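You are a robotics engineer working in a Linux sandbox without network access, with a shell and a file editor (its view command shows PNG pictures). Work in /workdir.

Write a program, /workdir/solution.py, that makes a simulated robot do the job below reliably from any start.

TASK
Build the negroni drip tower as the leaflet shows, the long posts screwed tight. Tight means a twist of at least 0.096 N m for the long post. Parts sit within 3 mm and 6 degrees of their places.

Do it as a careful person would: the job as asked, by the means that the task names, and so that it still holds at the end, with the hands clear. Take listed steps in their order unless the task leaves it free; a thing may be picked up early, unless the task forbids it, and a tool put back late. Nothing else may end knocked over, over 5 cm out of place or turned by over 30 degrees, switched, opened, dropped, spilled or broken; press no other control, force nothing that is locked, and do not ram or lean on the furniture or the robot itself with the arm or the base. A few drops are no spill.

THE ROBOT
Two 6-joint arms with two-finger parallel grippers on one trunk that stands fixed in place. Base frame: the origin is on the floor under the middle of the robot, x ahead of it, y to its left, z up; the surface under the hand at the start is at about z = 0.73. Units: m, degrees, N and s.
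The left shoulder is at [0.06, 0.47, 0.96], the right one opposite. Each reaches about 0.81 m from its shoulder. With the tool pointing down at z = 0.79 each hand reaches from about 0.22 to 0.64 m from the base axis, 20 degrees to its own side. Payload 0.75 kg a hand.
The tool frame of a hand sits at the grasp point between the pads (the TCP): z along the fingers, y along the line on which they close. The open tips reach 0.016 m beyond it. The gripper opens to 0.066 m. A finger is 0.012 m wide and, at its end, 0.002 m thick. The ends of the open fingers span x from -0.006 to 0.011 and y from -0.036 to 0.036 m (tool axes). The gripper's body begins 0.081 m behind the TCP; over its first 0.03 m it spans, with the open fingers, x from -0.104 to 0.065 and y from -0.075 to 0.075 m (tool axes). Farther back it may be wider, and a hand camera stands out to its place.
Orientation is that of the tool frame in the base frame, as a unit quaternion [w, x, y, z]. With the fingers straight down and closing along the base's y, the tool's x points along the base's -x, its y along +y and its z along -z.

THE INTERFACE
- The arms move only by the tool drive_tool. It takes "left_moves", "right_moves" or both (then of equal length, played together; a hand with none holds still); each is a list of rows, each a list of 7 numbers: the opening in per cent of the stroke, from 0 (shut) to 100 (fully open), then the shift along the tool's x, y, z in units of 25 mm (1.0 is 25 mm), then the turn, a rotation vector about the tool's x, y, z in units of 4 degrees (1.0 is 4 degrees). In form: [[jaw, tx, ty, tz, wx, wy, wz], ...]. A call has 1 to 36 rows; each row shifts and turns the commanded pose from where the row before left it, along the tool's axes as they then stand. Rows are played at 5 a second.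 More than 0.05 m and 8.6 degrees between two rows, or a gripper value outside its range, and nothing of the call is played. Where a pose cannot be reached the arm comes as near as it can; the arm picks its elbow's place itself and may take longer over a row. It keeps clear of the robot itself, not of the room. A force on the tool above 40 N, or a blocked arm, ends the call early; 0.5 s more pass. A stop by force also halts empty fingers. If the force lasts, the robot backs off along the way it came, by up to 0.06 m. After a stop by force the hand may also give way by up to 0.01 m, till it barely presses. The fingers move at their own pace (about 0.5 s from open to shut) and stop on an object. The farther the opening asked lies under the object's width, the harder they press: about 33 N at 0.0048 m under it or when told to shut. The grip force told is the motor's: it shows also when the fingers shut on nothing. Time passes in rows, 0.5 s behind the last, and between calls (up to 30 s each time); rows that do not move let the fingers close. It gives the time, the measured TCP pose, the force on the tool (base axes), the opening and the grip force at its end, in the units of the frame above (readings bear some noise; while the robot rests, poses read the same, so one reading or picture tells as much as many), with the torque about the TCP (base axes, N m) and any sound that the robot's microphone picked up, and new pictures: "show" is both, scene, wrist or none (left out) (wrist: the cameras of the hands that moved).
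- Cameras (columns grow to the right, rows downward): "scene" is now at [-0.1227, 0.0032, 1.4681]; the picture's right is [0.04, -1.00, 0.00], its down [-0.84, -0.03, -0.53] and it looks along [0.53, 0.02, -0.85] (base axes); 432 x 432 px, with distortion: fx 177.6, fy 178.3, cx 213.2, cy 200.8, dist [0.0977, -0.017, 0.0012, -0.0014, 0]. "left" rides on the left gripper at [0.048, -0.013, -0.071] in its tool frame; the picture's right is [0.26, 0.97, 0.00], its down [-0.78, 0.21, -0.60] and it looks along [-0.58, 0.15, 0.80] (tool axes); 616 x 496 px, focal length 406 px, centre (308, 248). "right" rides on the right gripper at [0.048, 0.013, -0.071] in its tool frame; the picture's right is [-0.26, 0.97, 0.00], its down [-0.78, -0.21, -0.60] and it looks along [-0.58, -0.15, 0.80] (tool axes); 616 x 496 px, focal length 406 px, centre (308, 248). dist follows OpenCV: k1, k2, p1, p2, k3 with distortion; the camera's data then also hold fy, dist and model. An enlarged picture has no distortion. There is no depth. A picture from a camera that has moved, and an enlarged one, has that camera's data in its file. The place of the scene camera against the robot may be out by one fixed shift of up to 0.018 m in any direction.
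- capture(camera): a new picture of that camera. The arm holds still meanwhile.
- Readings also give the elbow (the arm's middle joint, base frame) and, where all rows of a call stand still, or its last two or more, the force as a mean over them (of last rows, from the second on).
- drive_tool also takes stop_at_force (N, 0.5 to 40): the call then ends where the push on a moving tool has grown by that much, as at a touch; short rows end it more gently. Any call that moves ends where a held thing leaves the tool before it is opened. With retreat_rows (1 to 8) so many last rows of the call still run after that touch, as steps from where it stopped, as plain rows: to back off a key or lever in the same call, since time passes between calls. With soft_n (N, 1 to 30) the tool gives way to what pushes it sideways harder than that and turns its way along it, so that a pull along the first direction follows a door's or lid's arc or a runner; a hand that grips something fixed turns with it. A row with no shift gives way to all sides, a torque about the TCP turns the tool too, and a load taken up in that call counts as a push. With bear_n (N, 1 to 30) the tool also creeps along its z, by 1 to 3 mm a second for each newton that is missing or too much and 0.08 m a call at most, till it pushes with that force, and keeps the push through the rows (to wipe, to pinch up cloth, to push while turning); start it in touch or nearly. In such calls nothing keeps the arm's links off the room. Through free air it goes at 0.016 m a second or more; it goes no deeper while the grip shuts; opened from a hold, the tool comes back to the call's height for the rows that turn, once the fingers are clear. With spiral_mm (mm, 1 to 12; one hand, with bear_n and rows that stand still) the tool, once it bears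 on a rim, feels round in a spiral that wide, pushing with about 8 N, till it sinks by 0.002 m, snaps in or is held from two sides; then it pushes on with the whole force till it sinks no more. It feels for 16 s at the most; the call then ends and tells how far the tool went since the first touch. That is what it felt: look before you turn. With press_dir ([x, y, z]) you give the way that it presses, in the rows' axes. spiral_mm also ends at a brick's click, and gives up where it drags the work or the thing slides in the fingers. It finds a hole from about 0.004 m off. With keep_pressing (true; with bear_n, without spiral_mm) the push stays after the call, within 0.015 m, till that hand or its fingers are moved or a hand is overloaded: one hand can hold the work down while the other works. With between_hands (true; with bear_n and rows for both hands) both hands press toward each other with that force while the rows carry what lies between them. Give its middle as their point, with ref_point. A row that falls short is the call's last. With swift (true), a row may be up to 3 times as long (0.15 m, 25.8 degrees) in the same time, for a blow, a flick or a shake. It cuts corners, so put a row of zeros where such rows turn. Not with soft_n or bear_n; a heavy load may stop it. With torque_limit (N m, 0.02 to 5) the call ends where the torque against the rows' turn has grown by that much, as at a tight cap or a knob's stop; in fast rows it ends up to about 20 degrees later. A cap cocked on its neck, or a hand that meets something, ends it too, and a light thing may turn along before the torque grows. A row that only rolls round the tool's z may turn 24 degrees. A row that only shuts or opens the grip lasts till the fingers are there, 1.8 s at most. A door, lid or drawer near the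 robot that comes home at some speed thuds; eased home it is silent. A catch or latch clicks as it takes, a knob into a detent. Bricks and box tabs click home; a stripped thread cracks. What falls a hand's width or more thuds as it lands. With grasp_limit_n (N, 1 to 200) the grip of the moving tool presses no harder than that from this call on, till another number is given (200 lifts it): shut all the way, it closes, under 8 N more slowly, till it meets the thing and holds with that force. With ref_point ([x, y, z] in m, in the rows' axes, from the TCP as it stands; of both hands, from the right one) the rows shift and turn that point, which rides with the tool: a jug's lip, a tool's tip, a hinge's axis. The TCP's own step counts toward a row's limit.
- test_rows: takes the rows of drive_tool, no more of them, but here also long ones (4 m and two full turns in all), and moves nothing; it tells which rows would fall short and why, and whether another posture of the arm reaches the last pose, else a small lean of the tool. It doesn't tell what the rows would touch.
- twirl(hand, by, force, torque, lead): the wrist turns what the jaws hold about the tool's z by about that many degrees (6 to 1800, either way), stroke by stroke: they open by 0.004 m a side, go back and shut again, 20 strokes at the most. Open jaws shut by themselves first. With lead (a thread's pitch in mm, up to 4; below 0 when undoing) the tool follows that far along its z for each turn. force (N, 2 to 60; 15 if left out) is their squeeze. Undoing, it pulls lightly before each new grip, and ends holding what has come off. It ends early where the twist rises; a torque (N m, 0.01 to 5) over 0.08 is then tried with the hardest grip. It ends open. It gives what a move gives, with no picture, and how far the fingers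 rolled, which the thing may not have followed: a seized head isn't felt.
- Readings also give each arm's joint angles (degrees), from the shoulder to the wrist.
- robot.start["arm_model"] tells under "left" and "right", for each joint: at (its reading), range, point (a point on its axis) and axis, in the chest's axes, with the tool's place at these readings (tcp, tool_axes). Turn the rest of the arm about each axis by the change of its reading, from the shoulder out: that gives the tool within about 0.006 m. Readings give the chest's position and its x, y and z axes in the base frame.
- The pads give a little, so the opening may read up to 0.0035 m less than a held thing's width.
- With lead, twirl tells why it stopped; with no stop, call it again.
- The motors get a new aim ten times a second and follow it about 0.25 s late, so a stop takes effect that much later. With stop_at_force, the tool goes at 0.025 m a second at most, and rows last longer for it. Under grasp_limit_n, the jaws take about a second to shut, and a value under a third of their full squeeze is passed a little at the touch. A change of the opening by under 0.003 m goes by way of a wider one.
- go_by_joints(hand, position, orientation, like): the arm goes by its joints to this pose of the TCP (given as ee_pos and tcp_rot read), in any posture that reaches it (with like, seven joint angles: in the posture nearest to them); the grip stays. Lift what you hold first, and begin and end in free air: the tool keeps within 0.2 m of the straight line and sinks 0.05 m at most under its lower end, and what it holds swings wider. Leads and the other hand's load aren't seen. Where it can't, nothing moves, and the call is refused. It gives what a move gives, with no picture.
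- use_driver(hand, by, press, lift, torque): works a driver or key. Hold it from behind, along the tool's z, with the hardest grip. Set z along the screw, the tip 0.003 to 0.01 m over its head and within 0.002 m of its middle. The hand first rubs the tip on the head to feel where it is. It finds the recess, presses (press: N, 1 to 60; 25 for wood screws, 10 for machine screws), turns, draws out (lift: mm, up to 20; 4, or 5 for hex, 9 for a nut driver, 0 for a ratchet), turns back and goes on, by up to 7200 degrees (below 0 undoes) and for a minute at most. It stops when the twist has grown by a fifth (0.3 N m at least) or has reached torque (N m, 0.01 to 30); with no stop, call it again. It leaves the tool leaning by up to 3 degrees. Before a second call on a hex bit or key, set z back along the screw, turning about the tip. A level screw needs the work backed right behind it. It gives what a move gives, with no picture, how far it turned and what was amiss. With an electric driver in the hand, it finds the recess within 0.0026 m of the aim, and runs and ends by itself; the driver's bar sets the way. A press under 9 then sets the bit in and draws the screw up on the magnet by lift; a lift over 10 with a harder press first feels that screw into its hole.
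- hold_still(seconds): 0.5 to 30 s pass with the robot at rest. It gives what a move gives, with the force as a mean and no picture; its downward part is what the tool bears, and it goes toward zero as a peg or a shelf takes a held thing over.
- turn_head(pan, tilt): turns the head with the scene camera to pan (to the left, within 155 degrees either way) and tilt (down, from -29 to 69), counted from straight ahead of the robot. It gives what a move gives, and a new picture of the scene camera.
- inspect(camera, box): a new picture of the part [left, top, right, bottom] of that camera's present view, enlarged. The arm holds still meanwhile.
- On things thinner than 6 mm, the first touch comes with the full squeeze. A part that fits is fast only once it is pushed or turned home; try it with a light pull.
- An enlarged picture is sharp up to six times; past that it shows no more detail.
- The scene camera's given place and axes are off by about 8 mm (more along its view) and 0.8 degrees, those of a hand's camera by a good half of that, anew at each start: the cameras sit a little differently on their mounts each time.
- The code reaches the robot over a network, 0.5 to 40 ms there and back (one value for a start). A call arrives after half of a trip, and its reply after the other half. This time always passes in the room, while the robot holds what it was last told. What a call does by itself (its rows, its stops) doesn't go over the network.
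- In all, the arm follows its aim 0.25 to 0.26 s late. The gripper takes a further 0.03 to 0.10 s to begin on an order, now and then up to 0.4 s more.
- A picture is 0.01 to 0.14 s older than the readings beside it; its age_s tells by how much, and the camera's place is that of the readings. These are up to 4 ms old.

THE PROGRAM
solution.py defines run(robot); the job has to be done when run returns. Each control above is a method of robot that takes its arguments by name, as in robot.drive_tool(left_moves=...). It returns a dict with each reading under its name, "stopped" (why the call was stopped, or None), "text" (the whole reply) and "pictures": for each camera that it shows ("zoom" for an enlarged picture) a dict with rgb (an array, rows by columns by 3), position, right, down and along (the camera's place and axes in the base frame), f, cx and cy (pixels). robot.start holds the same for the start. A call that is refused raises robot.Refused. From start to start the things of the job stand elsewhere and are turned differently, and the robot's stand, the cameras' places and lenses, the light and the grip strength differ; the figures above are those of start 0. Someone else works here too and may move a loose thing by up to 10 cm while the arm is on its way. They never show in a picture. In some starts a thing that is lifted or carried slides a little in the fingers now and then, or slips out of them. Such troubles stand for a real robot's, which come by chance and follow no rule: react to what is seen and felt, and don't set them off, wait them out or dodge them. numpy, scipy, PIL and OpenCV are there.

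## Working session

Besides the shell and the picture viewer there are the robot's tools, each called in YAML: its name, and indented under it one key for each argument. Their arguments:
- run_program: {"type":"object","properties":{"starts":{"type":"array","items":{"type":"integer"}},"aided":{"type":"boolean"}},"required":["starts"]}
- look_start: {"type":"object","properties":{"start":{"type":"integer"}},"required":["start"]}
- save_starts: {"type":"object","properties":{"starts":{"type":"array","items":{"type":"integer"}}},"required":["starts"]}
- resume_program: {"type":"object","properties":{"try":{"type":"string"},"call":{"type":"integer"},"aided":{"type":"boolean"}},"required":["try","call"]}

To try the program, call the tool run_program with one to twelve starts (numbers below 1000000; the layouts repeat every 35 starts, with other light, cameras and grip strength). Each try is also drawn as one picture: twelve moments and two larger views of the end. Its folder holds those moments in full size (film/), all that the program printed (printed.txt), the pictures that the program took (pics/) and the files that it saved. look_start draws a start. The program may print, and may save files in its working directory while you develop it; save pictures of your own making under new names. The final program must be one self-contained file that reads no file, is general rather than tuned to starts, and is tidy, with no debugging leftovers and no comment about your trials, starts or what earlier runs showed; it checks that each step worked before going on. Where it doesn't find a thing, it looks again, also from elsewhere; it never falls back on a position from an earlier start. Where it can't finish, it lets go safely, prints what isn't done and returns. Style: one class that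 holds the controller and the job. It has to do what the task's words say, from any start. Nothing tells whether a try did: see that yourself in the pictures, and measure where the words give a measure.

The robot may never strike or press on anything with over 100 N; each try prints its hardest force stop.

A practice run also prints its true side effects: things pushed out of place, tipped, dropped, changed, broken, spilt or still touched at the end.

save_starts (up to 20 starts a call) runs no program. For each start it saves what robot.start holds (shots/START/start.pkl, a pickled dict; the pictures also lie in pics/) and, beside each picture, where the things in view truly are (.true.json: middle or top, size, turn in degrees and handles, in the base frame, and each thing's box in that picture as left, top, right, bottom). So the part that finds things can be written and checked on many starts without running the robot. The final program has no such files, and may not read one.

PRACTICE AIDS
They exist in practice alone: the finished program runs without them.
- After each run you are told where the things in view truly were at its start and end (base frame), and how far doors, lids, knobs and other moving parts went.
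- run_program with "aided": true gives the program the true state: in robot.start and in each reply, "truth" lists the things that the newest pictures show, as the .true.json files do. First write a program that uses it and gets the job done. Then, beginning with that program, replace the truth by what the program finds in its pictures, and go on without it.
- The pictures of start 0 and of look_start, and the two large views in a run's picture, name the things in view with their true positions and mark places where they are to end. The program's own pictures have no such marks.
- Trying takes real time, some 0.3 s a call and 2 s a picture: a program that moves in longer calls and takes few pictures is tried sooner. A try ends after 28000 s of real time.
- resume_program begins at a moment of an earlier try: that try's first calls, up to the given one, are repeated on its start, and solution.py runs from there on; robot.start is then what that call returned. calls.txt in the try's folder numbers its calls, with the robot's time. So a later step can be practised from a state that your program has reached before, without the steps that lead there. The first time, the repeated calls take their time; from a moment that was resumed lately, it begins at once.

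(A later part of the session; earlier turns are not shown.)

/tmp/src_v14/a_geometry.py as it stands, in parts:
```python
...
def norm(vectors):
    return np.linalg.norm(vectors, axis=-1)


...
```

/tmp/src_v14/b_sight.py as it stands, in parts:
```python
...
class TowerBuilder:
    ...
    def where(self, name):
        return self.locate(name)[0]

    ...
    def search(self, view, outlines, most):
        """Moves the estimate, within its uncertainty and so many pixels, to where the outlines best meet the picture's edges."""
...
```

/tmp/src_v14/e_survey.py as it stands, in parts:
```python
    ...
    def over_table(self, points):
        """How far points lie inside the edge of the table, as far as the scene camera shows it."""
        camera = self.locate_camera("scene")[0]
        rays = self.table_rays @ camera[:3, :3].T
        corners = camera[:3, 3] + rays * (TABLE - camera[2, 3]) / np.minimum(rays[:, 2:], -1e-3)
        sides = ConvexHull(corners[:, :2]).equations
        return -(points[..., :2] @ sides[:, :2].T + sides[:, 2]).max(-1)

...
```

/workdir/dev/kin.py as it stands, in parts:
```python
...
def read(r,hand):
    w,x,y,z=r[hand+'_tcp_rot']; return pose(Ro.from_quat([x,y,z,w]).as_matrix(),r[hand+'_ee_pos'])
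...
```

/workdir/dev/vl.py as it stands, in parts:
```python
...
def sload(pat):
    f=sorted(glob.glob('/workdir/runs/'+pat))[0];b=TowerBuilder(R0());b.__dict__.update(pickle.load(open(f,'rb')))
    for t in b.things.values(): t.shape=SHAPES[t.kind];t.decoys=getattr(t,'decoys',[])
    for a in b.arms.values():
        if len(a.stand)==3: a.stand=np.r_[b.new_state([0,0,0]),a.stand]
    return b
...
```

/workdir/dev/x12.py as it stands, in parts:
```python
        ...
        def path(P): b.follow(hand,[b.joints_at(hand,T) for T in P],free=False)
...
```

run_program:
  starts: [90,91,92,93,94,95,96,97,70,72,75]
  aided: true

```text
start 90: the program ran to its end; ended at 1605 s after 718 calls; force stops 0; side effects: none; picture: runs/047_start90/film.png
truly, at the start (base frame, m): tower base middle [0.47, 0.05, 0.743], turned -90.0 degrees; short post middle [0.671, 0.244, 0.801], turned -60.0 degrees; short post middle [0.7, 0.192, 0.801], turned -60.0 degrees; dark shelf middle [0.412, 0.337, 0.749], turned -77.0 degrees; pale shelf middle [0.509, 0.36, 0.749], turned -77.0 degrees; flask middle [0.613, -0.011, 0.763], turned -79.0 degrees; copper funnel middle [0.6, -0.228, 0.746], turned -31.0 degrees; infusion chamber middle [0.309, -0.378, 0.758], turned -25.0 degrees; peel basket middle [0.303, -0.187, 0.748], turned 90.0 degrees; drip spreader middle [0.331, -0.057, 0.737], turned 166.0 degrees; drip valve middle [0.638, -0.331, 0.751], turned -104.0 degrees; reservoir middle [0.455, -0.423, 0.76], turned 2.0 degrees; reservoir lid middle [0.439, -0.161, 0.743], turned -48.0 degrees; long post middle [0.611, 0.348, 0.815], turned 120.0 degrees; long post middle [0.641, 0.296, 0.815], turned 120.0 degrees; shelf rest middle [0.46, 0.348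, 0.737], turned -77.0 degrees
truly, at the end (base frame, m): tower base middle [0.308, 0.026, 0.743], turned -88.0 degrees; short post middle [0.31, -0.04, 0.927], turned -128.0 degrees; finial middle [0.305, 0.092, 0.977], turned 84.0 degrees; short post middle [0.305, 0.092, 0.927], turned 170.0 degrees; finial middle [0.31, -0.04, 0.977], turned -161.0 degrees; dark shelf middle [0.308, 0.026, 0.873], turned -88.0 degrees; pale shelf middle [0.308, 0.026, 0.959], turned -88.0 degrees; flask middle [0.308, 0.027, 0.783], turned -119.0 degrees; copper funnel middle [0.308, 0.028, 0.816], turned -28.0 degrees; infusion chamber middle [0.309, 0.026, 0.886], turned 110.0 degrees; peel basket middle [0.308, 0.026, 0.905], turned 171.0 degrees; drip spreader middle [0.308, 0.025, 0.925], turned 130.0 degrees; drip valve middle [0.303, 0.026, 0.967], turned -89.0 degrees; reservoir middle [0.308, 0.026, 1.004], turned 130.0 degrees; reservoir lid middle [0.307, 0.026, 1.04], turned 27.0 degrees; long post middle [0.31, -0.04, 0.819], turned 53.0 degrees
The tower is built.

start 91: the program ran to its end; ended at 4228 s after 1373 calls; force stops 0; side effects: tower valve is still touched; picture: runs/047_start91/film.png
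truly, at the start (base frame, m): tower base middle [0.449, 0.059, 0.743], turned 87.0 degrees; short post middle [0.674, 0.259, 0.801], turned -82.0 degrees; finial middle [0.55, 0.012, 0.743], turned 35.0 degrees; short post middle [0.683, 0.2, 0.801], turned -82.0 degrees; finial middle [0.318, 0.162, 0.743], turned 41.0 degrees; dark shelf middle [0.379, 0.277, 0.749], turned -65.0 degrees; pale shelf middle [0.469, 0.32, 0.749], turned -65.0 degrees; flask middle [0.316, 0.048, 0.763], turned -156.0 degrees; copper funnel middle [0.654, 0.128, 0.746], turned -99.0 degrees; infusion chamber middle [0.506, -0.429, 0.758], turned 142.0 degrees; peel basket middle [0.571, -0.054, 0.748], turned -121.0 degrees; drip spreader middle [0.281, -0.198, 0.737], turned -113.0 degrees; drip valve middle [0.429, -0.091, 0.751], turned -54.0 degrees; reservoir middle [0.474, -0.229, 0.76], turned -93.0 degrees; reservoir lid middle [0.338, -0.361, 0.743], turned -75.0 degrees; long post middle [0.657, 0.378, 0.815], turned 98.0 degrees
truly, at the end (base frame, m): tower base middle [0.304, 0.011, 0.743], turned 88.0 degrees; short post middle [0.302, -0.056, 0.927], turned -63.0 degrees; finial middle [0.302, -0.056, 0.977], turned 17.0 degrees; short post middle [0.307, 0.076, 0.927], turned -90.0 degrees; finial middle [0.307, 0.077, 0.977], turned 102.0 degrees; dark shelf middle [0.305, 0.011, 0.873], turned -92.0 degrees; pale shelf middle [0.305, 0.01, 0.959], turned -92.0 degrees; flask middle [0.304, 0.01, 0.783], turned -151.0 degrees; copper funnel middle [0.304, 0.009, 0.816], turned -86.0 degrees; infusion chamber middle [0.304, 0.01, 0.886], turned -166.0 degrees; peel basket middle [0.304, 0.011, 0.905], turned -108.0 degrees; drip spreader middle [0.304, 0.011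, 0.925], turned -24.0 degrees; reservoir middle [0.474, -0.229, 0.76], turned -93.0 degrees; reservoir lid middle [0.338, -0.361, 0.743], turned -75.0 degrees; long post middle [0.302, -0.055, 0.819], turned 15.0 degrees; long post middle [0.307, 0.077, 0.819], turned 57.0 degrees
Not done: valve, reservoir, lid (not found: valve)

start 92: the program ran to its end; ended at 1471 s after 645 calls; force stops 0; side effects: none; picture: runs/047_start92/film.png
truly, at the start (base frame, m): tower base middle [0.46, 0.086, 0.743], turned 173.0 degrees; short post middle [0.651, 0.276, 0.801], turned -102.0 degrees; short post middle [0.639, 0.217, 0.801], turned -102.0 degrees; finial middle [0.359, -0.017, 0.743], turned 176.0 degrees; dark shelf middle [0.345, 0.377, 0.749], turned -107.0 degrees; pale shelf middle [0.441, 0.348, 0.749], turned -107.0 degrees; flask middle [0.407, -0.131, 0.763], turned -100.0 degrees; copper funnel middle [0.504, -0.075, 0.746], turned -67.0 degrees; infusion chamber middle [0.415, -0.224, 0.758], turned 47.0 degrees; peel basket middle [0.29, -0.198, 0.748], turned -82.0 degrees; drip spreader middle [0.297, 0.034, 0.737], turned -119.0 degrees; drip valve middle [0.42, -0.306, 0.76], turned 88.0 degrees; reservoir middle [0.42, -0.419, 0.76], turned 94.0 degrees; reservoir lid middle [0.315, -0.29, 0.743], turned -2.0 degrees; long post middle [0.677, 0.393, 0.815], turned 78.0 degrees; long post middle [0.664, 0.334, 0.815], turned 78.0 degrees
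truly, at the end (base frame, m): tower base middle [0.341, 0.034, 0.743], turned 171.0 degrees; short post middle [0.277, 0.045, 0.927], turned -130.0 degrees; finial middle [0.276, 0.045, 0.977], turned -164.0 degrees; dark shelf middle [0.341, 0.035, 0.873], turned 171.0 degrees; pale shelf middle [0.342, 0.034, 0.959], turned 171.0 degrees; flask middle [0.342, 0.035, 0.783], turned 162.0 degrees; infusion chamber middle [0.341, 0.034, 0.886], turned 97.0 degrees; peel basket middle [0.341, 0.034, 0.905], turned 3.0 degrees; drip spreader middle [0.341, 0.034, 0.925], turned -145.0 degrees; drip valve middle [0.343, 0.039, 0.967], turned 172.0 degrees; reservoir middle [0.342, 0.034, 1.004], turned -139.0 degrees; reservoir lid middle [0.342, 0.033, 1.04], turned 140.0 degrees; long post middle [0.276, 0.045, 0.819], turned 36.0 degrees; shelf rest middle [0.393, 0.362, 0.737], turned -107.0 degrees; valve block middle [0.451, -0.339, 0.744], turned -90.0 degrees
The tower is built.

start 93: the program ran to its end; ended at 1878 s after 804 calls; force stops 0; side effects: none; picture: runs/047_start93/film.png
truly, at the start (base frame, m): tower base middle [0.481, 0.124, 0.743], turned -92.0 degrees; short post middle [0.678, 0.322, 0.801], turned -62.0 degrees; finial middle [0.288, 0.209, 0.743], turned 74.0 degrees; short post middle [0.706, 0.269, 0.801], turned -62.0 degrees; finial middle [0.339, 0.048, 0.743], turned -52.0 degrees; dark shelf middle [0.405, 0.43, 0.749], turned -95.0 degrees; pale shelf middle [0.505, 0.42, 0.749], turned -95.0 degrees; flask middle [0.409, -0.377, 0.763], turned 123.0 degrees; copper funnel middle [0.582, 0.02, 0.746], turned -29.0 degrees; infusion chamber middle [0.527, -0.366, 0.758], turned -166.0 degrees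; peel basket middle [0.38, -0.099, 0.748], turned 107.0 degrees; drip spreader middle [0.32, 0.12, 0.737], turned -170.0 degrees; drip valve middle [0.309, -0.096, 0.751], turned 109.0 degrees; reservoir middle [0.629, -0.198, 0.756], turned -87.0 degrees; reservoir lid middle [0.359, -0.181, 0.743], turned -58.0 degrees; long post middle [0.622, 0.428, 0.815], turned 118.0 degrees
truly, at the end (base frame, m): tower base middle [0.298, 0.039, 0.743], turned -93.0 degrees; short post middle [0.295, -0.027, 0.927], turned -123.0 degrees; finial middle [0.301, 0.104, 0.977], turned -48.0 degrees; short post middle [0.301, 0.104, 0.927], turned -124.0 degrees; finial middle [0.294, -0.027, 0.977], turned -67.0 degrees; dark shelf middle [0.298, 0.039, 0.873], turned -93.0 degrees; pale shelf middle [0.298, 0.039, 0.959], turned -93.0 degrees; flask middle [0.297, 0.039, 0.783], turned 148.0 degrees; copper funnel middle [0.297, 0.039, 0.816], turned 16.0 degrees; infusion chamber middle [0.298, 0.039, 0.886], turned -124.0 degrees; peel basket middle [0.298, 0.039, 0.905], turned 95.0 degrees; drip spreader middle [0.298, 0.039, 0.925], turned -173.0 degrees; drip valve middle [0.293, 0.039, 0.967], turned -93.0 degrees; reservoir middle [0.298, 0.039, 1.004], turned 14.0 degrees; reservoir lid middle [0.297, 0.039, 1.04], turned -141.0 degrees; long post middle [0.294, -0.027, 0.819], turned 65.0 degrees
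The tower is built.

start 94: the program ran to its end; ended at 1656 s after 726 calls; force stops 0; side effects: none; picture: runs/047_start94/film.png
truly, at the start (base frame, m): tower base middle [0.616, 0.1, 0.743], turned -178.0 degrees; short post middle [0.602, 0.285, 0.801], turned -120.0 degrees; finial middle [0.442, 0.123, 0.743], turned -70.0 degrees; short post middle [0.572, 0.233, 0.801], turned -120.0 degrees; finial middle [0.426, -0.124, 0.743], turned 28.0 degrees; dark shelf middle [0.297, 0.285, 0.749], turned -96.0 degrees; pale shelf middle [0.397, 0.274, 0.749], turned -96.0 degrees; flask middle [0.308, 0.047, 0.763], turned 81.0 degrees; copper funnel middle [0.461, -0.226, 0.746], turned -93.0 degrees; infusion chamber middle [0.53, -0.078, 0.758], turned -79.0 degrees; peel basket middle [0.433, 0.014, 0.748], turned -102.0 degrees; drip spreader middle [0.318, -0.052, 0.737], turned 156.0 degrees; drip valve middle [0.291, -0.378, 0.751], turned -42.0 degrees; reservoir middle [0.599, -0.24, 0.76], turned 99.0 degrees; reservoir lid middle [0.306, -0.246, 0.743], turned -116.0 degrees; long post middle [0.662, 0.389, 0.815], turned 60.0 degrees
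truly, at the end (base frame, m): tower base middle [0.346, 0.062, 0.743], turned -174.0 degrees; short post middle [0.281, 0.056, 0.927], turned -133.0 degrees; finial middle [0.412, 0.069, 0.977], turned -50.0 degrees; finial middle [0.281, 0.056, 0.977], turned 124.0 degrees; dark shelf middle [0.347, 0.062, 0.873], turned 6.0 degrees; pale shelf middle [0.346, 0.062, 0.959], turned 5.0 degrees; flask middle [0.346, 0.062, 0.783], turned 99.0 degrees; drip valve middle [0.345, 0.067, 0.967], turned -173.0 degrees; reservoir middle [0.346, 0.062, 1.004], turned 165.0 degrees; reservoir lid middle [0.346, 0.061, 1.04], turned 74.0 degrees; long post middle [0.281, 0.056, 0.819], turned 12.0 degrees; valve block middle [0.43, -0.33, 0.744], turned -90.0 degrees; shelf rest middle [0.347, 0.28, 0.737], turned -96.0 degrees; glassware block middle [0.531, -0.265, 0.744], turned -91.0 degrees
The tower is built.

start 95: the program ran to its end; ended at 1573 s after 689 calls; force stops 0; side effects: none; picture: runs/047_start95/film.png
truly, at the start (base frame, m): tower base middle [0.485, 0.046, 0.743], turned 178.0 degrees; short post middle [0.561, 0.316, 0.801], turned -113.0 degrees; finial middle [0.45, -0.214, 0.743], turned 35.0 degrees; short post middle [0.538, 0.261, 0.801], turned -113.0 degrees; finial middle [0.543, 0.162, 0.743], turned 110.0 degrees; dark shelf middle [0.301, 0.243, 0.749], turned -84.0 degrees; pale shelf middle [0.401, 0.254, 0.749], turned -84.0 degrees; flask middle [0.457, -0.43, 0.763], turned -41.0 degrees; copper funnel middle [0.588, -0.054, 0.746], turned 12.0 degrees; infusion chamber middle [0.287, -0.013, 0.758], turned 53.0 degrees; peel basket middle [0.328, 0.086, 0.748], turned -59.0 degrees; drip spreader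 middle [0.353, -0.272, 0.737], turned 111.0 degrees; drip valve middle [0.591, -0.423, 0.751], turned -174.0 degrees; reservoir middle [0.474, -0.117, 0.755], turned 70.0 degrees; reservoir lid middle [0.317, -0.392, 0.743], turned -8.0 degrees; long post middle [0.607, 0.427, 0.815], turned 67.0 degrees
truly, at the end (base frame, m): tower base middle [0.352, 0.044, 0.743], turned -179.0 degrees; short post middle [0.418, 0.044, 0.927], turned -88.0 degrees; finial middle [0.286, 0.043, 0.977], turned 171.0 degrees; short post middle [0.286, 0.043, 0.927], turned -119.0 degrees; finial middle [0.418, 0.044, 0.977], turned 94.0 degrees; dark shelf middle [0.352, 0.043, 0.873], turned 1.0 degrees; pale shelf middle [0.352, 0.044, 0.959], turned 1.0 degrees; flask middle [0.353, 0.044, 0.783], turned 155.0 degrees; copper funnel middle [0.353, 0.044, 0.816], turned 59.0 degrees; infusion chamber middle [0.352, 0.043, 0.886], turned 32.0 degrees; peel basket middle [0.352, 0.044, 0.905], turned -61.0 degrees; drip spreader middle [0.352, 0.044, 0.925], turned -128.0 degrees; drip valve middle [0.353, 0.049, 0.967], turned 180.0 degrees; reservoir middle [0.353, 0.043, 1.004], turned -3.0 degrees; reservoir lid middle [0.353, 0.043, 1.04], turned 161.0 degrees; long post middle [0.418, 0.044, 0.819], turned -3.0 degrees
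The tower is built.

start 96: the program ran to its end; ended at 1539 s after 666 calls; force stops 0; side effects: none; picture: runs/047_start96/film.png
truly, at the start (base frame, m): tower base middle [0.42, -0.054, 0.743], turned -2.0 degrees; short post middle [0.55, 0.179, 0.801], turned -85.0 degrees; short post middle [0.555, 0.119, 0.801], turned -85.0 degrees; finial middle [0.304, 0.073, 0.743], turned 55.0 degrees; dark shelf middle [0.316, 0.241, 0.749], turned -95.0 degrees; pale shelf middle [0.416, 0.232, 0.749], turned -95.0 degrees; flask middle [0.423, -0.273, 0.763], turned -79.0 degrees; copper funnel middle [0.501, -0.176, 0.746], turned -98.0 degrees; infusion chamber middle [0.437, -0.57, 0.758], turned -55.0 degrees; peel basket middle [0.384, -0.19, 0.748], turned 85.0 degrees; drip spreader middle [0.542, -0.506, 0.737], turned -13.0 degrees; drip valve middle [0.309, -0.472, 0.751], turned -115.0 degrees; reservoir middle [0.618, -0.486, 0.755], turned 92.0 degrees; reservoir lid middle [0.297, -0.297, 0.743], turned -72.0 degrees; long post middle [0.541, 0.298, 0.815], turned 95.0 degrees; long post middle [0.546, 0.238, 0.815], turned 95.0 degrees
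truly, at the end (base frame, m): tower base middle [0.344, 0.041, 0.743], turned -3.0 degrees; short post middle [0.278, 0.044, 0.927], turned -96.0 degrees; finial middle [0.277, 0.044, 0.977], turned 40.0 degrees; dark shelf middle [0.343, 0.041, 0.873], turned -2.0 degrees; pale shelf middle [0.344, 0.041, 0.959], turned -2.0 degrees; flask middle [0.344, 0.042, 0.783], turned -156.0 degrees; infusion chamber middle [0.343, 0.04, 0.886], turned -13.0 degrees; drip spreader middle [0.343, 0.041, 0.925], turned 0.0 degrees; drip valve middle [0.344, 0.036, 0.967], turned -1.0 degrees; reservoir middle [0.344, 0.041, 1.004], turned 175.0 degrees; reservoir lid middle [0.344, 0.04, 1.04], turned -149.0 degrees; long post middle [0.278, 0.044, 0.819], turned 51.0 degrees; valve block middle [0.43, -0.43, 0.744], turned -90.0 degrees; shelf rest middle [0.366, 0.237, 0.737], turned -95.0 degrees; glassware block middle [0.573, -0.34, 0.744], turned -102.0 degrees
The tower is built.

start 97: the program ran to its end; ended at 1527 s after 666 calls; force stops 0; side effects: none; picture: runs/047_start97/film.png
truly, at the start (base frame, m): tower base middle [0.499, 0.086, 0.743], turned 19.0 degrees; short post middle [0.589, 0.309, 0.801], turned -103.0 degrees; finial middle [0.298, 0.025, 0.743], turned 145.0 degrees; short post middle [0.576, 0.251, 0.801], turned -103.0 degrees; finial middle [0.285, 0.116, 0.743], turned -29.0 degrees; dark shelf middle [0.35, 0.331, 0.749], turned -86.0 degrees; pale shelf middle [0.45, 0.337, 0.749], turned -86.0 degrees; flask middle [0.454, -0.082, 0.763], turned -90.0 degrees; copper funnel middle [0.651, 0.124, 0.746], turned -48.0 degrees; infusion chamber middle [0.606, -0.197, 0.758], turned -82.0 degrees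; peel basket middle [0.309, -0.116, 0.748], turned -25.0 degrees; drip spreader middle [0.318, -0.204, 0.737], turned 71.0 degrees; drip valve middle [0.516, -0.433, 0.751], turned -171.0 degrees; reservoir middle [0.392, -0.41, 0.76], turned 69.0 degrees; reservoir lid middle [0.3, -0.337, 0.743], turned -145.0 degrees; long post middle [0.616, 0.426, 0.815], turned 77.0 degrees
truly, at the end (base frame, m): tower base middle [0.359, 0.042, 0.743], turned 23.0 degrees; short post middle [0.299, 0.016, 0.927], turned -113.0 degrees; finial middle [0.42, 0.067, 0.977], turned -172.0 degrees; finial middle [0.299, 0.016, 0.977], turned -6.0 degrees; dark shelf middle [0.36, 0.042, 0.873], turned 23.0 degrees; pale shelf middle [0.36, 0.042, 0.959], turned 23.0 degrees; flask middle [0.359, 0.042, 0.783], turned 21.0 degrees; infusion chamber middle [0.36, 0.043, 0.886], turned -45.0 degrees; peel basket middle [0.36, 0.042, 0.905], turned 33.0 degrees; drip spreader middle [0.36, 0.042, 0.925], turned -153.0 degrees; drip valve middle [0.362, 0.037, 0.967], turned 25.0 degrees; reservoir middle [0.36, 0.042, 1.004], turned -134.0 degrees; reservoir lid middle [0.36, 0.041, 1.04], turned -18.0 degrees; long post middle [0.299, 0.016, 0.819], turned 17.0 degrees; long post middle [0.42, 0.067, 0.819], turned 43.0 degrees; shelf rest middle [0.4, 0.334, 0.737], turned -86.0 degrees
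The tower is built.

start 70: the program ran to its end; ended at 1724 s after 760 calls; force stops 0; side effects: none; picture: runs/047_start70/film.png
truly, at the start (base frame, m): tower base middle [0.473, 0.101, 0.743], turned -85.0 degrees; short post middle [0.631, 0.309, 0.801], turned -54.0 degrees; short post middle [0.666, 0.26, 0.801], turned -54.0 degrees; finial middle [0.61, -0.011, 0.743], turned -127.0 degrees; dark shelf middle [0.347, 0.346, 0.749], turned -74.0 degrees; pale shelf middle [0.443, 0.374, 0.749], turned -74.0 degrees; flask middle [0.365, -0.161, 0.763], turned -113.0 degrees; copper funnel middle [0.337, 0.087, 0.746], turned 45.0 degrees; infusion chamber middle [0.458, -0.154, 0.758], turned -106.0 degrees; peel basket middle [0.343, -0.08, 0.748], turned 8.0 degrees; drip spreader middle [0.593, 0.09, 0.738], turned -141.0 degrees; drip valve middle [0.317, -0.379, 0.751], turned 86.0 degrees; reservoir middle [0.61, 0.1, 0.775], turned -167.0 degrees; reservoir lid middle [0.469, -0.413, 0.743], turned 72.0 degrees; long post middle [0.562, 0.406, 0.815], turned 126.0 degrees; long post middle [0.597, 0.358, 0.815], turned 126.0 degrees
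truly, at the end (base frame, m): tower base middle [0.293, 0.059, 0.743], turned -85.0 degrees; short post middle [0.298, -0.007, 0.927], turned -100.0 degrees; finial middle [0.287, 0.125, 0.977], turned 11.0 degrees; short post middle [0.287, 0.125, 0.927], turned -73.0 degrees; finial middle [0.298, -0.007, 0.977], turned -78.0 degrees; dark shelf middle [0.293, 0.059, 0.873], turned -85.0 degrees; pale shelf middle [0.293, 0.059, 0.959], turned -86.0 degrees; flask middle [0.292, 0.06, 0.783], turned -110.0 degrees; copper funnel middle [0.292, 0.06, 0.816], turned 65.0 degrees; infusion chamber middle [0.294, 0.059, 0.886], turned -88.0 degrees; peel basket middle [0.294, 0.059, 0.905], turned -75.0 degrees; drip spreader middle [0.294, 0.058, 0.925], turned -62.0 degrees; drip valve middle [0.288, 0.058, 0.967], turned -87.0 degrees; reservoir middle [0.293, 0.058, 1.004], turned -102.0 degrees; reservoir lid middle [0.292, 0.058, 1.04], turned 31.0 degrees; long post middle [0.298, -0.006, 0.819], turned 64.0 degrees
The tower is built.

start 72: the program ran to its end; ended at 1645 s after 738 calls; force stops 0; side effects: none; picture: runs/047_start72/film.png
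truly, at the start (base frame, m): tower base middle [0.46, -0.105, 0.743], turned -82.0 degrees; short post middle [0.561, 0.181, 0.801], turned -80.0 degrees; finial middle [0.337, -0.203, 0.743], turned -166.0 degrees; short post middle [0.571, 0.122, 0.801], turned -80.0 degrees; finial middle [0.63, 0.042, 0.743], turned -73.0 degrees; dark shelf middle [0.349, 0.181, 0.749], turned -97.0 degrees; pale shelf middle [0.449, 0.169, 0.749], turned -97.0 degrees; flask middle [0.602, -0.173, 0.763], turned -132.0 degrees; copper funnel middle [0.337, -0.248, 0.746], turned -176.0 degrees; infusion chamber middle [0.438, -0.278, 0.758], turned -9.0 degrees; peel basket middle [0.332, 0.019, 0.748], turned 139.0 degrees; drip spreader middle [0.444, -0.388, 0.737], turned 156.0 degrees; drip valve middle [0.536, -0.58, 0.751], turned 5.0 degrees; reservoir middle [0.442, -0.368, 0.775], turned 46.0 degrees; reservoir lid middle [0.334, -0.342, 0.743], turned 120.0 degrees; long post middle [0.541, 0.299, 0.815], turned 100.0 degrees
truly, at the end (base frame, m): tower base middle [0.301, -0.022, 0.743], turned -84.0 degrees; short post middle [0.309, -0.088, 0.927], turned -114.0 degrees; finial middle [0.294, 0.043, 0.977], turned -99.0 degrees; short post middle [0.294, 0.043, 0.927], turned -100.0 degrees; finial middle [0.309, -0.088, 0.977], turned -98.0 degrees; dark shelf middle [0.301, -0.023, 0.873], turned -84.0 degrees; pale shelf middle [0.301, -0.022, 0.959], turned -84.0 degrees; flask middle [0.302, -0.023, 0.783], turned -141.0 degrees; copper funnel middle [0.301, -0.023, 0.816], turned -170.0 degrees; infusion chamber middle [0.301, -0.023, 0.886], turned 12.0 degrees; peel basket middle [0.301, -0.023, 0.905], turned 132.0 degrees; drip spreader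 middle [0.301, -0.023, 0.925], turned -153.0 degrees; drip valve middle [0.296, -0.023, 0.967], turned -84.0 degrees; reservoir middle [0.301, -0.023, 1.004], turned 81.0 degrees; reservoir lid middle [0.301, -0.023, 1.04], turned -98.0 degrees; long post middle [0.309, -0.088, 0.819], turned 52.0 degrees
The tower is built.

start 75: the program ran to its end; ended at 1576 s after 686 calls; force stops 0; side effects: none; picture: runs/047_start75/film.png
truly, at the start (base frame, m): tower base middle [0.475, 0.049, 0.743], turned -89.0 degrees; short post middle [0.668, 0.222, 0.801], turned -85.0 degrees; finial middle [0.303, 0.08, 0.743], turned -2.0 degrees; short post middle [0.673, 0.162, 0.801], turned -85.0 degrees; finial middle [0.334, 0.133, 0.743], turned -145.0 degrees; dark shelf middle [0.407, 0.344, 0.749], turned -84.0 degrees; pale shelf middle [0.506, 0.355, 0.749], turned -84.0 degrees; flask middle [0.339, -0.041, 0.763], turned -59.0 degrees; copper funnel middle [0.527, -0.089, 0.746], turned 136.0 degrees; infusion chamber middle [0.295, -0.344, 0.758], turned 83.0 degrees; peel basket middle [0.298, -0.133, 0.748], turned -106.0 degrees; drip spreader middle [0.6, -0.405, 0.737], turned 174.0 degrees; drip valve middle [0.423, -0.255, 0.751], turned 74.0 degrees; reservoir middle [0.415, -0.137, 0.76], turned 88.0 degrees; reservoir lid middle [0.444, -0.419, 0.743], turned 163.0 degrees; long post middle [0.658, 0.341, 0.815], turned 95.0 degrees
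truly, at the end (base frame, m): tower base middle [0.301, 0.012, 0.743], turned -91.0 degrees; short post middle [0.3, -0.054, 0.927], turned -135.0 degrees; finial middle [0.3, -0.054, 0.977], turned 40.0 degrees; short post middle [0.301, 0.078, 0.927], turned -91.0 degrees; finial middle [0.301, 0.078, 0.977], turned -168.0 degrees; dark shelf middle [0.301, 0.011, 0.873], turned -91.0 degrees; pale shelf middle [0.301, 0.012, 0.959], turned -91.0 degrees; flask middle [0.3, 0.012, 0.783], turned -23.0 degrees; copper funnel middle [0.3, 0.013, 0.816], turned 45.0 degrees; infusion chamber middle [0.301, 0.011, 0.886], turned 112.0 degrees; peel basket middle [0.301, 0.012, 0.905], turned 96.0 degrees; drip spreader middle [0.301, 0.012, 0.925], turned -127.0 degrees; drip valve middle [0.296, 0.011, 0.967], turned -91.0 degrees; reservoir middle [0.301, 0.011, 1.004], turned 113.0 degrees; reservoir lid middle [0.301, 0.011, 1.04], turned -79.0 degrees; long post middle [0.3, -0.054, 0.819], turned 55.0 degrees
The tower is built.
```

```bash
cd /workdir; for k in 90 91 92 93 94 95 96 97 70 72 75; do echo "== $k"; grep "^!!\|^END\|misfit\|CALL" runs/047_start$k/log.txt | grep -v "torque grew" | cut -c1-200; grep "  lower" runs/047_start$k/log.txt | awk '$NF>3' | tr '\n' ';'; echo; done; awk '/install\[.valve/{f=1} f{print; n++} n>60{exit}' runs/047_start91/log.txt | cut -c1-220
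```

```text
== 90
!! call 474 check_seat['short post 1'] Failure the short post 1 is not where it was ['check_seat', 'miss']
  misfit finial 2 0.71 [0.1 -0.2 -1.8 y-75 t0.5]
  misfit finial 2 0.71 [0.1 -0.2 -1.8 y-75 t0.5]
END calls 716 pics 206 cpu 191 wall 1640 undone [] MB 411
  lower 335 funnel 15.3;
== 91
  CALL 557 drive_tool | stopped in row 15 (right hand): the held thing left the tool; the commanded pose is now the measured one | right joints allow a turn about the tool's z of: [190.0, -150.0] | he
!! call 557 install['valve'] Failure the right arm was stopped: stopped in row 15 (right hand): the held thing left the tool; the commanded pose is now the measured one ['install', 'place', 'hover', '
!! call 689 survey[] Failure not found: valve ['survey']
!! call 831 survey[] Failure not found: valve ['survey']
!! call 954 survey[] Failure not found: valve ['survey']
!! call 1090 survey[] Failure not found: valve ['survey']
!! call 1236 survey[] Failure not found: valve ['survey']
!! call 1367 survey[] Failure not found: valve ['survey']
END calls 1371 pics 584 cpu 1094 wall 3902 undone ['valve', 'reservoir', 'lid'] MB 460

== 92
END calls 643 pics 191 cpu 167 wall 1514 undone [] MB 419
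  lower 221 long post 2 6.0;  lower 299 flask 7.3;
== 93
!! call 101 pick['finial 1'] Failure the finial 1 is not where it was ['pick', 'look_before', 'miss']
  CALL 144 drive_tool | None | left hand out of reach, approached as far as the arm can: row 2 (row 2: the arm would meet the robot's body; short by 0.003 m and 0.0 degrees) | left joints allow a turn
  CALL 173 drive_tool | stopped in row 7 (right hand): the held thing left the tool; the commanded pose is now the measured one | right joints allow a turn about the tool's z of: [300.0, -50.0] | stop
!! call 173 pick['valve'] Failure the right arm was stopped: stopped in row 7 (right hand): the held thing left the tool; the commanded pose is now the measured one ['pick', 'slide', 'follow', 'follow
  misfit flask 0.80 [0.3 0.3 2.0 y-60 t0.9]
  misfit flask 0.80 [0.3 0.3 2.0 y-60 t0.9]
  CALL 743 drive_tool | stopped in row 2 (right hand): the held thing left the tool; the commanded pose is now the measured one | right joints allow a turn about the tool's z of: [230.0, -120.0] | sto
!! call 743 install['lid'] Failure the right arm was stopped: stopped in row 2 (right hand): the held thing left the tool; the commanded pose is now the measured one ['install', 'place', 'hover', 'tra
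END calls 802 pics 253 cpu 276 wall 1831 undone [] MB 408

== 94
  misfit valve 0.74 [0.2 0.5 -1.9 y91 t0.4]
  misfit valve 0.74 [0.2 0.5 -1.9 y91 t0.4]
!! call 655 install['lid'] Failure the lid cannot be set down as it is held ['install', 'place', 'hover']
END calls 724 pics 212 cpu 166 wall 1635 undone [] MB 416

== 95
!! call 521 lower['finial 2', 0.13962634015954636] Failure the right arm cannot reach ['lower', 'slide']
  misfit valve 0.73 [0.0 0.4 -0.0 y-92 t0.4]
END calls 687 pics 210 cpu 179 wall 1606 undone [] MB 419
  lower 658 lid 5.7;
== 96
  misfit flask 0.76 [0.1 -1.5 1.9 y105 t0.2]
  misfit flask 0.76 [0.1 -1.5 1.9 y105 t0.2]
!! call 339 pick['chamber'] Failure the chamber is not where it was ['pick', 'look_before', 'miss']
  misfit finial 2 0.72 [0.2 0.4 -1.8 y165 t0.5]
  misfit finial 2 0.72 [0.2 0.4 -1.8 y165 t0.5]
END calls 664 pics 199 cpu 177 wall 1566 undone [] MB 411

== 97
  CALL 409 drive_tool | stopped in row 19 (right hand): the held thing left the tool; the commanded pose is now the measured one | right joints allow a turn about the tool's z of: [150.0, -200.0] | st
!! call 409 install['spreader'] Failure the right arm was stopped: stopped in row 19 (right hand): the held thing left the tool; the commanded pose is now the measured one ['install', 'place', 'hover'
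END calls 664 pics 198 cpu 186 wall 1582 undone [] MB 412

== 70
  misfit flask 1.00 [-0.6 0.5 2.5 y-90 t0.8]
  misfit flask 1.00 [-0.6 0.5 2.5 y-90 t0.8]
!! call 310 pick['funnel'] Failure the funnel is not where it was ['pick', 'look_before', 'miss']
  CALL 389 drive_tool | stopped in row 7 (left hand): the held thing left the tool; the commanded pose is now the measured one | left joints allow a turn about the tool's z of: [120.0, -220.0] | stopp
!! call 389 pick['dark shelf'] Failure the left arm was stopped: stopped in row 7 (left hand): the held thing left the tool; the commanded pose is now the measured one ['pick', 'slide', 'follow', 'fol
  CALL 441 drive_tool | stopped in row 7 (right hand): the held thing left the tool; the commanded pose is now the measured one | right joints allow a turn about the tool's z of: [180.0, -170.0] | sto
!! call 441 pick['chamber'] Failure the right arm was stopped: stopped in row 7 (right hand): the held thing left the tool; the commanded pose is now the measured one ['pick', 'slide', 'follow', 'foll
!! call 629 pick['finial 2'] Failure the finial 2 is not where it was ['pick', 'look_before', 'miss']
  misfit valve 0.84 [-0.3 -0.0 -2.1 y89 t0.2]
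  misfit valve 0.84 [-0.3 -0.0 -2.1 y89 t0.2]
END calls 758 pics 249 cpu 234 wall 1730 undone [] MB 418

== 72
!! call 105 pick['basket'] Failure the basket is not where it was ['pick', 'grip', 'miss']
END calls 736 pics 218 cpu 195 wall 1648 undone [] MB 423
  lower 185 long post 1 6.2;  lower 199 long post 1 6.3;  lower 209 long post 1 6.3;  lower 220 long post 1 6.4;
== 75
!! call 124 pick['finial 2'] Failure the finial 2 is not where it was ['pick', 'look_before', 'miss']
  misfit flask 0.86 [0.2 0.5 2.1 y-150 t0.3]
  misfit flask 0.86 [0.2 0.5 2.1 y-150 t0.3]
  misfit basket 1.00 [-0.1 0.3 -2.5 y120 t0.5]
  misfit basket 1.00 [-0.1 0.3 -2.5 y120 t0.5]
  misfit finial 2 0.74 [0.1 -0.5 -1.8 y-120 t0.6]
  misfit finial 2 0.74 [0.1 -0.5 -1.8 y-120 t0.6]
END calls 684 pics 197 cpu 192 wall 1602 undone [] MB 424

install['valve'] call 547 t=1324.3 cpu=177
  go 548 l 32 q [ -5 -21 114   0  87   0] err [ 0.65 -0.62  0.42] 0.26 F [6.  0.  2.2] gap 32.5
  go 550 r 38 q [41 44 68  2 88 -6] err [0.08 0.08 0.69] 0.26 F [-8.1 -7.4  1.7] gap 44.1
  see 551 right valve:0.68/0.4
  see 551 right longblock:0.84/0.0 reservoir:0.60/0.1
  go 552 r 3 q [41 45 72  2 84 -6] err [1.64 1.59 1.22] 0.35 F [1.4 1.5 3.2] gap 44.1
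  go 553 r 5 q [41 46 76  2 78 -6] err [-0.26  0.45 -0.79] 0.17 F [-1.3 -1.2  2.5] gap 44.1
  go 555 r 6 q [41 42 76  2 82 -6] err [-0.35  0.18 -2.58] 0.37 F [ 0.7  0.2 -5.7] gap 28.1
  held right tilt 20 gap 28.1 cost 3
  see 556 right valve:0.89/0.3
  see 556 right valve:0.96/0.9
  CALL 557 drive_tool | stopped in row 15 (right hand): the held thing left the tool; the commanded pose is now the measured one | right joints allow a turn about the tool's z of: [190.0, -150.0] | heard: thud, thud | st
!! call 557 install['valve'] Failure the right arm was stopped: stopped in row 15 (right hand): the held thing left the tool; the commanded pose is now the measured one ['install', 'place', 'hover', 'travel', 'follow', '
withdraw[] call 557 t=1352.5 cpu=178
  go 561 r 35 q [ -5 -21 114   0  87   0] err [-0.95  0.42 -2.18] 0.61 F [6.4 0.1 3.2] gap 11.9
survey[] call 561 t=1363.4 cpu=178
  see 572 scene base:0.95/0.7
  see 572 scene reservoir:0.75/0.0
  see 572 scene lid:0.76/0.0
  find_all 572 missing ['valve']
  find_all 572 missing ['valve']
scan[2] call 572 t=None cpu=186
  go 573 r 23 q [ 33 -10  83  14 104 -14] err [-0.06 -1.15  0.45] 0.32 F [-5.6 -4.2 -7.1] gap 66.1
  see 574 right base:0.91/0.1 rack:1.00/0.0 shelfrest:0.98/0.0 longblock:0.93/0.0 smallblock:1.00/0.0 darkshelf:0.93/0.1 paleshelf:1.00/0.1
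  find_all 574 missing ['valve']
  go 575 r 17 q [ 21  10  99  19  75 -32] err [-0.11 -0.68  0.47] 0.27 F [0.7 0.2 3.4] gap 66.1
  see 576 right base:0.93/0.1 rack:0.99/0.0 longblock:0.90/0.0 smallblock:1.00/0.0
  find_all 576 missing ['valve']
  go 577 r 23 q [ -5 -21 114   0  87   0] err [ 0.45  0.72 -0.28] 0.32 F [7.3 0.8 2. ] gap 66.1
  see 588 scene base:0.94/0.0
  see 588 scene reservoir:0.76/0.0
  see 588 scene lid:0.75/0.0
  find_all 588 missing ['valve']
  find_all 588 missing ['valve']
scan[8] call 588 t=None cpu=201
  go 589 r 25 q [ 14   7  78  38 110  -8] err [ 0.22 -0.29 -0.71] 0.32 F [-7.9 -1.6 -4.9] gap 66.1
  see 590 right base:0.90/0.0 rack:1.00/0.0 shelfrest:0.98/0.0 longblock:1.00/0.0 smallblock:0.99/0.0 darkshelf:0.86/0.1 paleshelf:0.91/0.0
  find_all 590 missing []
  go 591 r 25 q [ -5 -21 114   0  87   0] err [-0.35 -0.28 -0.38] 0.37 F [7.  0.4 4.3] gap 66.1
  go 592 l 28 q [ 34   2 121  60  59 -48] err [ 0.81  0.08 -1.59] 0.55 F [2.1 0.8 2.7] gap 65.5
  see 593 left base:0.95/0.0 longblock:0.83/0.0 darkshelf:0.88/0.0 paleshelf:0.81/0.1
  see 593 left valve:0.33/8.7
  see 593 left valve:0.39/0.3
  ex 593 valve [293  84 886] err[193  74 733] t92/90 dyaw52.3 LOST
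  go 594 l 28 q [ -5 -21 114   0  87   0] err [ 0.75 -0.72 -0.28] 0.32 F [ 1.4 -1.1 -4. ] gap 65.5
  go 595 r 23 q [ 23   9 100  18  74 -31] err [1.1  0.24 0.61] 0.42 F [-6.2 -2.8 -1.4] gap 66.1
  see 596 right base:0.96/0.0 rack:0.99/0.0 longblock:0.90/0.0 smallblock:1.00/0.0
  find_all 596 missing ['valve']
  go 597 r 10 q [ 26   2 116  26  81 -43] err [-0.27 -0.34  0.08] 0.15 F [ 6.2  3.3 -1.6] gap 66.1
  see 598 right base:0.92/0.0 shelfrest:0.95/0.0 darkshelf:0.91/0.0
  find_all 598 missing ['valve']
  go 599 r 11 q [  6  -1 119  14  61 -38] err [-0.17 -1.04 -0.53] 0.18 F [8.7 1.3 0. ] gap 66.1
  see 600 right longblock:0.92/0.0 smallblock:1.00/0.0
  find_all 600 missing ['valve']
  go 601 r 28 q [35 28 80 37 69  9] err [ 0.12 -1.28 -1.37] 0.36 F [-8.8 -5.8 -2.1] gap 66.1
  see 602 right base:0.84/0.0 rack:1.00/0.0 shelfrest:0.71/0.0
  find_all 602 missing ['valve']
  go 603 r 32 q [ 64   0 114  -1  93  48] err [-0.2   0.09  0.51] 0.16 F [ 2.9  6.  -1.7] gap 66.1
  see 604 right longblock:0.95/0.0 smallblock:1.00/0.0
  find_all 604 missing ['valve']
  go 605 r 11 q [ 63   4 107  19  59  17] err [-0.46  1.22  0.78] 0.11 F [-3.9 -6.4  0.2] gap 66.1
```

```bash
cd /workdir && sed -n 555,560p runs/047_start91/calls.txt | cut -c1-300; cat > dev/d1.py <<'E'
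# where did slips happen, and where did things end
exec(open('/workdir/dev/vl.py').read())
import re
for d in sorted(glob.glob('/workdir/runs/04[0-9]_start*')+glob.glob('/workdir/runs/03[5-9]_start*')):
    if not os.path.exists(d+'/log.txt'): continue
    L=open(d+'/log.txt').read().split('\n')
    for i,l in enumerate(L):
        if l.startswith('!!') and 'held thing left' in l:
            k=int(l.split()[2]);f=glob.glob(f'{d}/st/{k:04d}_withdraw.pkl')
            if not f: continue
            try: b=sload(f[0][14:])
            except Exception as e: continue
            hs=[h for h,a in b.arms.items() if a.held]
            if not hs: continue
            n=b.arms[hs[0]].held;T=b.where(n);p0=b.things[n].hints[0][:3,3]
            ex=[x for x in L[i:] if x.startswith('  ex ') and n in x][:1]
            m=re.search(r'\[\s*(-?\d+)\s+(-?\d+)\s+(-?\d+)\] err\[\s*(-?\d+)\s+(-?\d+)\s+(-?\d+)\] t\d+/(\d+)',ex[0]) if ex else None
            e=np.array([int(x) for x in m.groups()]) if m else None
            try: edge=round(b.over_table(T[:3,3]))
            except Exception: edge=None
            print(d[14:],n,re.search(r'row (\d+)',l)[1],re.findall(r"'(\w+)'",l.split('[')[-1])[-5:-2],'from',p0.round().astype(int)[:2],'at',T[:3,3].round().astype(int),'edge',edge,'base',b.where('base')[:2,3].round().astype(int),'->',None if e is None else (e[:3]-e[3:6],int(e[6]),round(norm((e[:3]-e[3:6]-T[:3,3])[:2]))))
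E
OMP_NUM_THREADS=1 python3 dev/d1.py 2>&1 | sed 's/array//g'
```

```text
555 1347.9 s drive_tool
556 1348.6 s drive_tool
557 1352.5 s drive_tool
558 1353.5 s hold_still
559 1354.3 s go_by_joints
560 1355.6 s drive_tool
036_start2 valve 15 ['travel', 'follow', 'follow'] from [ 544 -569] at [ 564 -450  795] edge 290 base [322 -24] -> (([ 649, -516,  745]), 90, 108)
037_start12 dark shelf 15 ['follow', 'follow', 'drive'] from [375 302] at [352 214 775] edge 118 base [367  19] -> (([357, 238, 748]), 8, 25)
037_start17 flask 8 ['follow', 'follow', 'drive'] from [294 110] at [318 128 801] edge 73 base [499  61] -> (([333, 109, 757]), 90, 24)
039_start36 flask 11 ['travel', 'follow', 'follow'] from [ 387 -117] at [391 -97 940] edge 154 base [305  29] -> (([ 409, -116,  757]), 90, 26)
039_start37 finial 1 7 ['slide', 'follow', 'follow'] from [626  39] at [627  40 766] edge 291 base [312 -28] -> (([633,  45, 743]), 0, 8)
040_start20 basket 14 ['travel', 'follow', 'follow'] from [ 310 -189] at [ 254 -110  794] edge 19 base [302  22] -> None
040_start22 finial 2 1 ['hover', 'hand_view', 'hand_view'] from [493 476] at [493 477 766] edge 209 base [344  32] -> None
041_start60 chamber 1 ['hand_view', 'hand_view', 'drive'] from [288 -10] at [289 -12 768] edge 60 base [486  51] -> (([285, -15, 758]), 0, 5)
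042_start70 chamber 19 ['travel', 'follow', 'follow'] from [ 453 -165] at [449 -36 769] edge 224 base [305  53] -> (([ 382, -130,  754]), 90, 116)
042_start70 basket 8 ['travel', 'follow', 'follow'] from [339 -88] at [319 -96 892] edge 95 base [304  53] -> (([ 351, -134,  752]), 81, 49)
042_start74 flask 1 ['hover', 'hand_view', 'hand_view'] from [ 417 -404] at [ 418 -404  764] edge 211 base [294 -56] -> (([ 404, -394,  763]), 0, 17)
042_start74 dark shelf 7 ['slide', 'follow', 'follow'] from [308 161] at [308 161 780] edge 78 base [294 -56] -> (([293, 169, 749]), 0, 17)
042_start79 dark shelf 7 ['slide', 'follow', 'follow'] from [342 235] at [343 236 779] edge 123 base [344  27] -> (([350, 227, 749]), 0, 12)
046_start81 basket 11 ['travel', 'follow', 'follow'] from [ 368 -130] at [ 369 -116  863] edge 139 base [343  21] -> (([ 312, -128,  752]), 81, 58)
046_start84 reservoir 20 ['travel', 'follow', 'follow'] from [ 556 -486] at [ 510 -267  800] edge 284 base [336  85] -> (([ 613, -262,  757]), 90, 103)
046_start86 lid 9 ['travel', 'follow', 'follow'] from [ 469 -425] at [ 455 -426  814] edge 175 base [359  54] -> (([ 461, -424,  743]), 0, 6)
047_start70 dark shelf 7 ['slide', 'follow', 'follow'] from [346 347] at [348 345 781] edge 121 base [290  60] -> (([346, 346, 749]), 0, 2)
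047_start70 chamber 7 ['slide', 'follow', 'follow'] from [ 455 -154] at [ 455 -153  766] edge 230 base [289  60] -> (([ 461, -157,  758]), 0, 7)
047_start91 valve 15 ['travel', 'follow', 'follow'] from [ 388 -180] at [ 364 -172  952] edge 133 base [306  11] -> (([100,  10, 153]), 90, 321)
047_start93 valve 7 ['slide', 'follow', 'follow'] from [306 -98] at [306 -99 765] edge 74 base [301  41] -> (([322, -89, 741]), 60, 19)
047_start93 lid 2 ['travel', 'follow', 'follow'] from [ 364 -181] at [ 345 -128  768] edge 112 base [300  39] -> (([ 341, -130,  743]), 0, 4)
047_start97 spreader 19 ['travel', 'follow', 'follow'] from [ 312 -203] at [ 319 -115  765] edge 98 base [353  45] -> (([ 311, -127,  737]), 0, 14)
```

```bash
cd /workdir && awk '/install\[.short post 1/{f=1} f{print; n++} n>75{exit}' runs/047_start90/log.txt | grep -v "^  go" | cut -c1-200; awk '/install\[.finial 2/{f=1} f{print; n++} n>32{exit}' runs/047_start95/log.txt | cut -c1-200
```

```text
install['short post 1'] call 450 t=1111.5 cpu=159
  see 452 left shortpost1:0.86/0.1
  see 452 left rack:0.91/0.0 shortpost2:0.79/0.0
  held left tilt 30 gap 20.2 cost 2
  see 457 left shortpost1:0.44/0.5
  see 457 left shortpost1:0.48/4.7
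  see 457 left shortpost1:0.61/6.6
  see 457 left shortpost1:0.88/13.1
  see 460 left shortpost1:0.57/0.2
  see 460 left shortpost1:0.63/4.6
  see 460 left shortpost1:0.64/5.6
  see 460 left shortpost1:0.75/1.9
  see 460 left longpost1:0.60/0.2 darkshelf:0.85/0.3
  see 462 left shortpost1:0.54/0.1
  see 462 left shortpost1:0.61/3.7
  see 462 left shortpost1:0.64/5.8
  see 462 left shortpost1:0.81/12.9
  see 462 left longpost1:0.62/0.3 darkshelf:0.75/0.3
  see 462 left longpost1:0.63/0.1 darkshelf:0.78/1.2
  see 469 left shortpost1:0.45/0.0
  see 469 left shortpost1:0.50/7.1
  see 469 left shortpost1:0.65/6.0
  see 469 left shortpost1:0.94/4.8
  slid 469 short post 1 [1.2 1.9 62.6 y-134 t147.1]
  lower 469 short post 1 1.1
  see 472 left darkshelf:0.79/0.2 spreader:1.00/0.5 shortpost1:0.29/0.3
  see 472 left darkshelf:0.29/14.3 spreader:0.14/14.3 shortpost1:0.82/16.7
  see 474 left base:0.91/0.4 longblock:0.98/0.0 smallblock:0.92/0.0 darkshelf:0.89/0.4
  see 474 left base:0.86/0.2 longpost1:0.91/0.3 darkshelf:0.90/0.2 chamber:0.23/0.2 basket:0.32/0.2 spreader:0.95/0.1 shortpost1:0.26/0.3
  see 474 left base:0.89/0.1 darkshelf:0.90/0.1 chamber:0.24/0.1 basket:0.36/0.1 spreader:0.95/0.1 shortpost1:0.24/0.1
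!! call 474 check_seat['short post 1'] Failure the short post 1 is not where it was ['check_seat', 'miss']
withdraw[] call 474 t=1160.8 cpu=163
survey[] call 479 t=1174.3 cpu=163
  see 490 scene base:0.94/0.4
  see 490 scene shortpost2:0.98/0.0
  see 490 scene paleshelf:0.88/0.0
  see 490 scene finial1:1.00/0.0
  see 490 scene finial2:0.67/0.0
  see 490 scene valve:0.88/0.0
  see 490 scene reservoir:0.75/0.0
  see 490 scene lid:0.79/0.0
  see 490 scene shortpost1:0.93/0.8
  find_all 490 missing []
  see 492 right base:0.96/0.1 rack:1.00/0.0 longblock:1.00/0.0 darkshelf:0.95/0.0 paleshelf:0.89/0.0
  see 492 right shortpost1:0.93/1.3
  see 492 right shortpost1:0.92/0.0
  ex 492 short post 1 [325 -32 928] err[ 0 -1  1] t0/0
  find_all 492 missing []
scan[2] call 492 t=1185.7 cpu=166
  see 492 scene spreader:0.96/0.2
work[] call 492 t=1185.7 cpu=166
install['short post 1'] call 492 t=1185.7 cpu=168
  see 494 right shortpost1:0.91/0.7
  see 494 right base:1.00/0.1 rack:0.97/0.0 shelfrest:0.92/0.0 longpost1:0.94/0.1 darkshelf:0.77/0.1 chamber:0.28/0.1 basket:0.41/0.1 spreader:0.80/0.2 paleshelf:0.90/0.0 finial2:0.96/0.0
  held right tilt 10 gap 19.9 cost 0
install['finial 2'] call 508 t=1224.8 cpu=157
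  go 510 l 44 q [ -5 -21 114   0  87   0] err [ 0.55 -0.12  2.72] 0.48 F [7.5 1.  2.6] gap 32.8
  go 511 r 30 q [ 33  28 102   0  40  -3] err [-0.71 -1.3   1.22] 0.11 F [-5.7 -4.2  2.9] gap 33.1
  see 512 right finial2:0.58/1.3
  see 512 right leaflet:0.85/0.0 longblock:0.73/0.0 reservoir:0.42/0.0
  go 513 r 3 q [ 33  31 101   0  38  -3] err [ 0.76 -0.64  0.21] 0.07 F [-5.2 -3.8  1.9] gap 33.1
  go 514 r 5 q [ 33  37 100  -1  34  -3] err [0.52 0.17 0.15] 0.09 F [-4.8 -4.   3. ] gap 33.1
  go 516 r 6 q [ 33  32 100  -1  39  -3] err [-0.04  0.19 -1.5 ] 0.29 F [ 1.6  0.6 -6.6] gap 16.8
  held right tilt 10 gap 16.8 cost 6
  see 517 right finial2:0.88/0.8
  see 517 right finial2:0.90/0.9
  go 518 r 13 q [ 51  26 109  12  37 -56] err [ 0.04  0.18 -2.6 ] 0.27 F [ 5.   6.1 -4.4] gap 16.8
  go 520 r 39 q [ 64  39  39   6  92 -33] err [-1.98  1.41 -2.81] 0.47 F [-4.9 -9.6 -2.9] gap 16.4
  see 521 right finial2:0.64/0.1
  see 521 right finial2:0.74/0.5
  slid 521 finial 2 [4.7 2.8 20.5 y-150 t178.0]
  see 521 right darkshelf:0.32/0.5 chamber:0.52/0.5 basket:0.39/0.5 spreader:0.40/0.4 shortpost2:0.79/0.5 paleshelf:0.62/0.4
  see 521 right darkshelf:0.32/0.5 chamber:0.48/0.5 basket:0.33/0.5 spreader:0.43/0.5 shortpost2:0.82/0.4 paleshelf:0.64/0.4
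!! call 521 lower['finial 2', 0.13962634015954636] Failure the right arm cannot reach ['lower', 'slide']
withdraw[] call 521 t=1263.4 cpu=159
put_down['finial 2'] call 523 t=1265.9 cpu=159
  see 524 right finial2:0.95/0.8
  go 526 r 39 q [ 46  30 106   1  39  -6] err [2.11 0.01 2.81] 0.56 F [0.1 0.3 2. ] gap 16.4
  see 527 right finial2:0.82/0.2
  see 527 right finial2:0.90/0.4
  slid 527 finial 2 [2.3 1.5 21.8 y-150 t170.2]
  go 528 r 3 q [ 45  29 110   1  31  -6] err [-0.03 -0.3   0.58] 0.23 F [ 7.   5.5 -5. ] gap 16.4
  go 529 r 2 q [ 45  30 110   1  31  -6] err [0.65 0.72 2.05] 0.41 F [-2.6 -2.4  3.1] gap 16.4
  go 530 r 7 q [ 45  32 110   1  28  -6] err [-0.04  0.66  2.65] 0.27 F [-4.7 -5.3  9.5] gap 16.4
  see 531 right finial2:0.88/0.1
  see 531 right finial2:0.88/0.1
  lower 531 finial 2 -0.4
  go 533 r 8 q [ 45  23 112   1  36  -7] err [-0.04  0.5   0.14] 0.42 F [ 4.3  3.7 -5. ] gap 32.4
```

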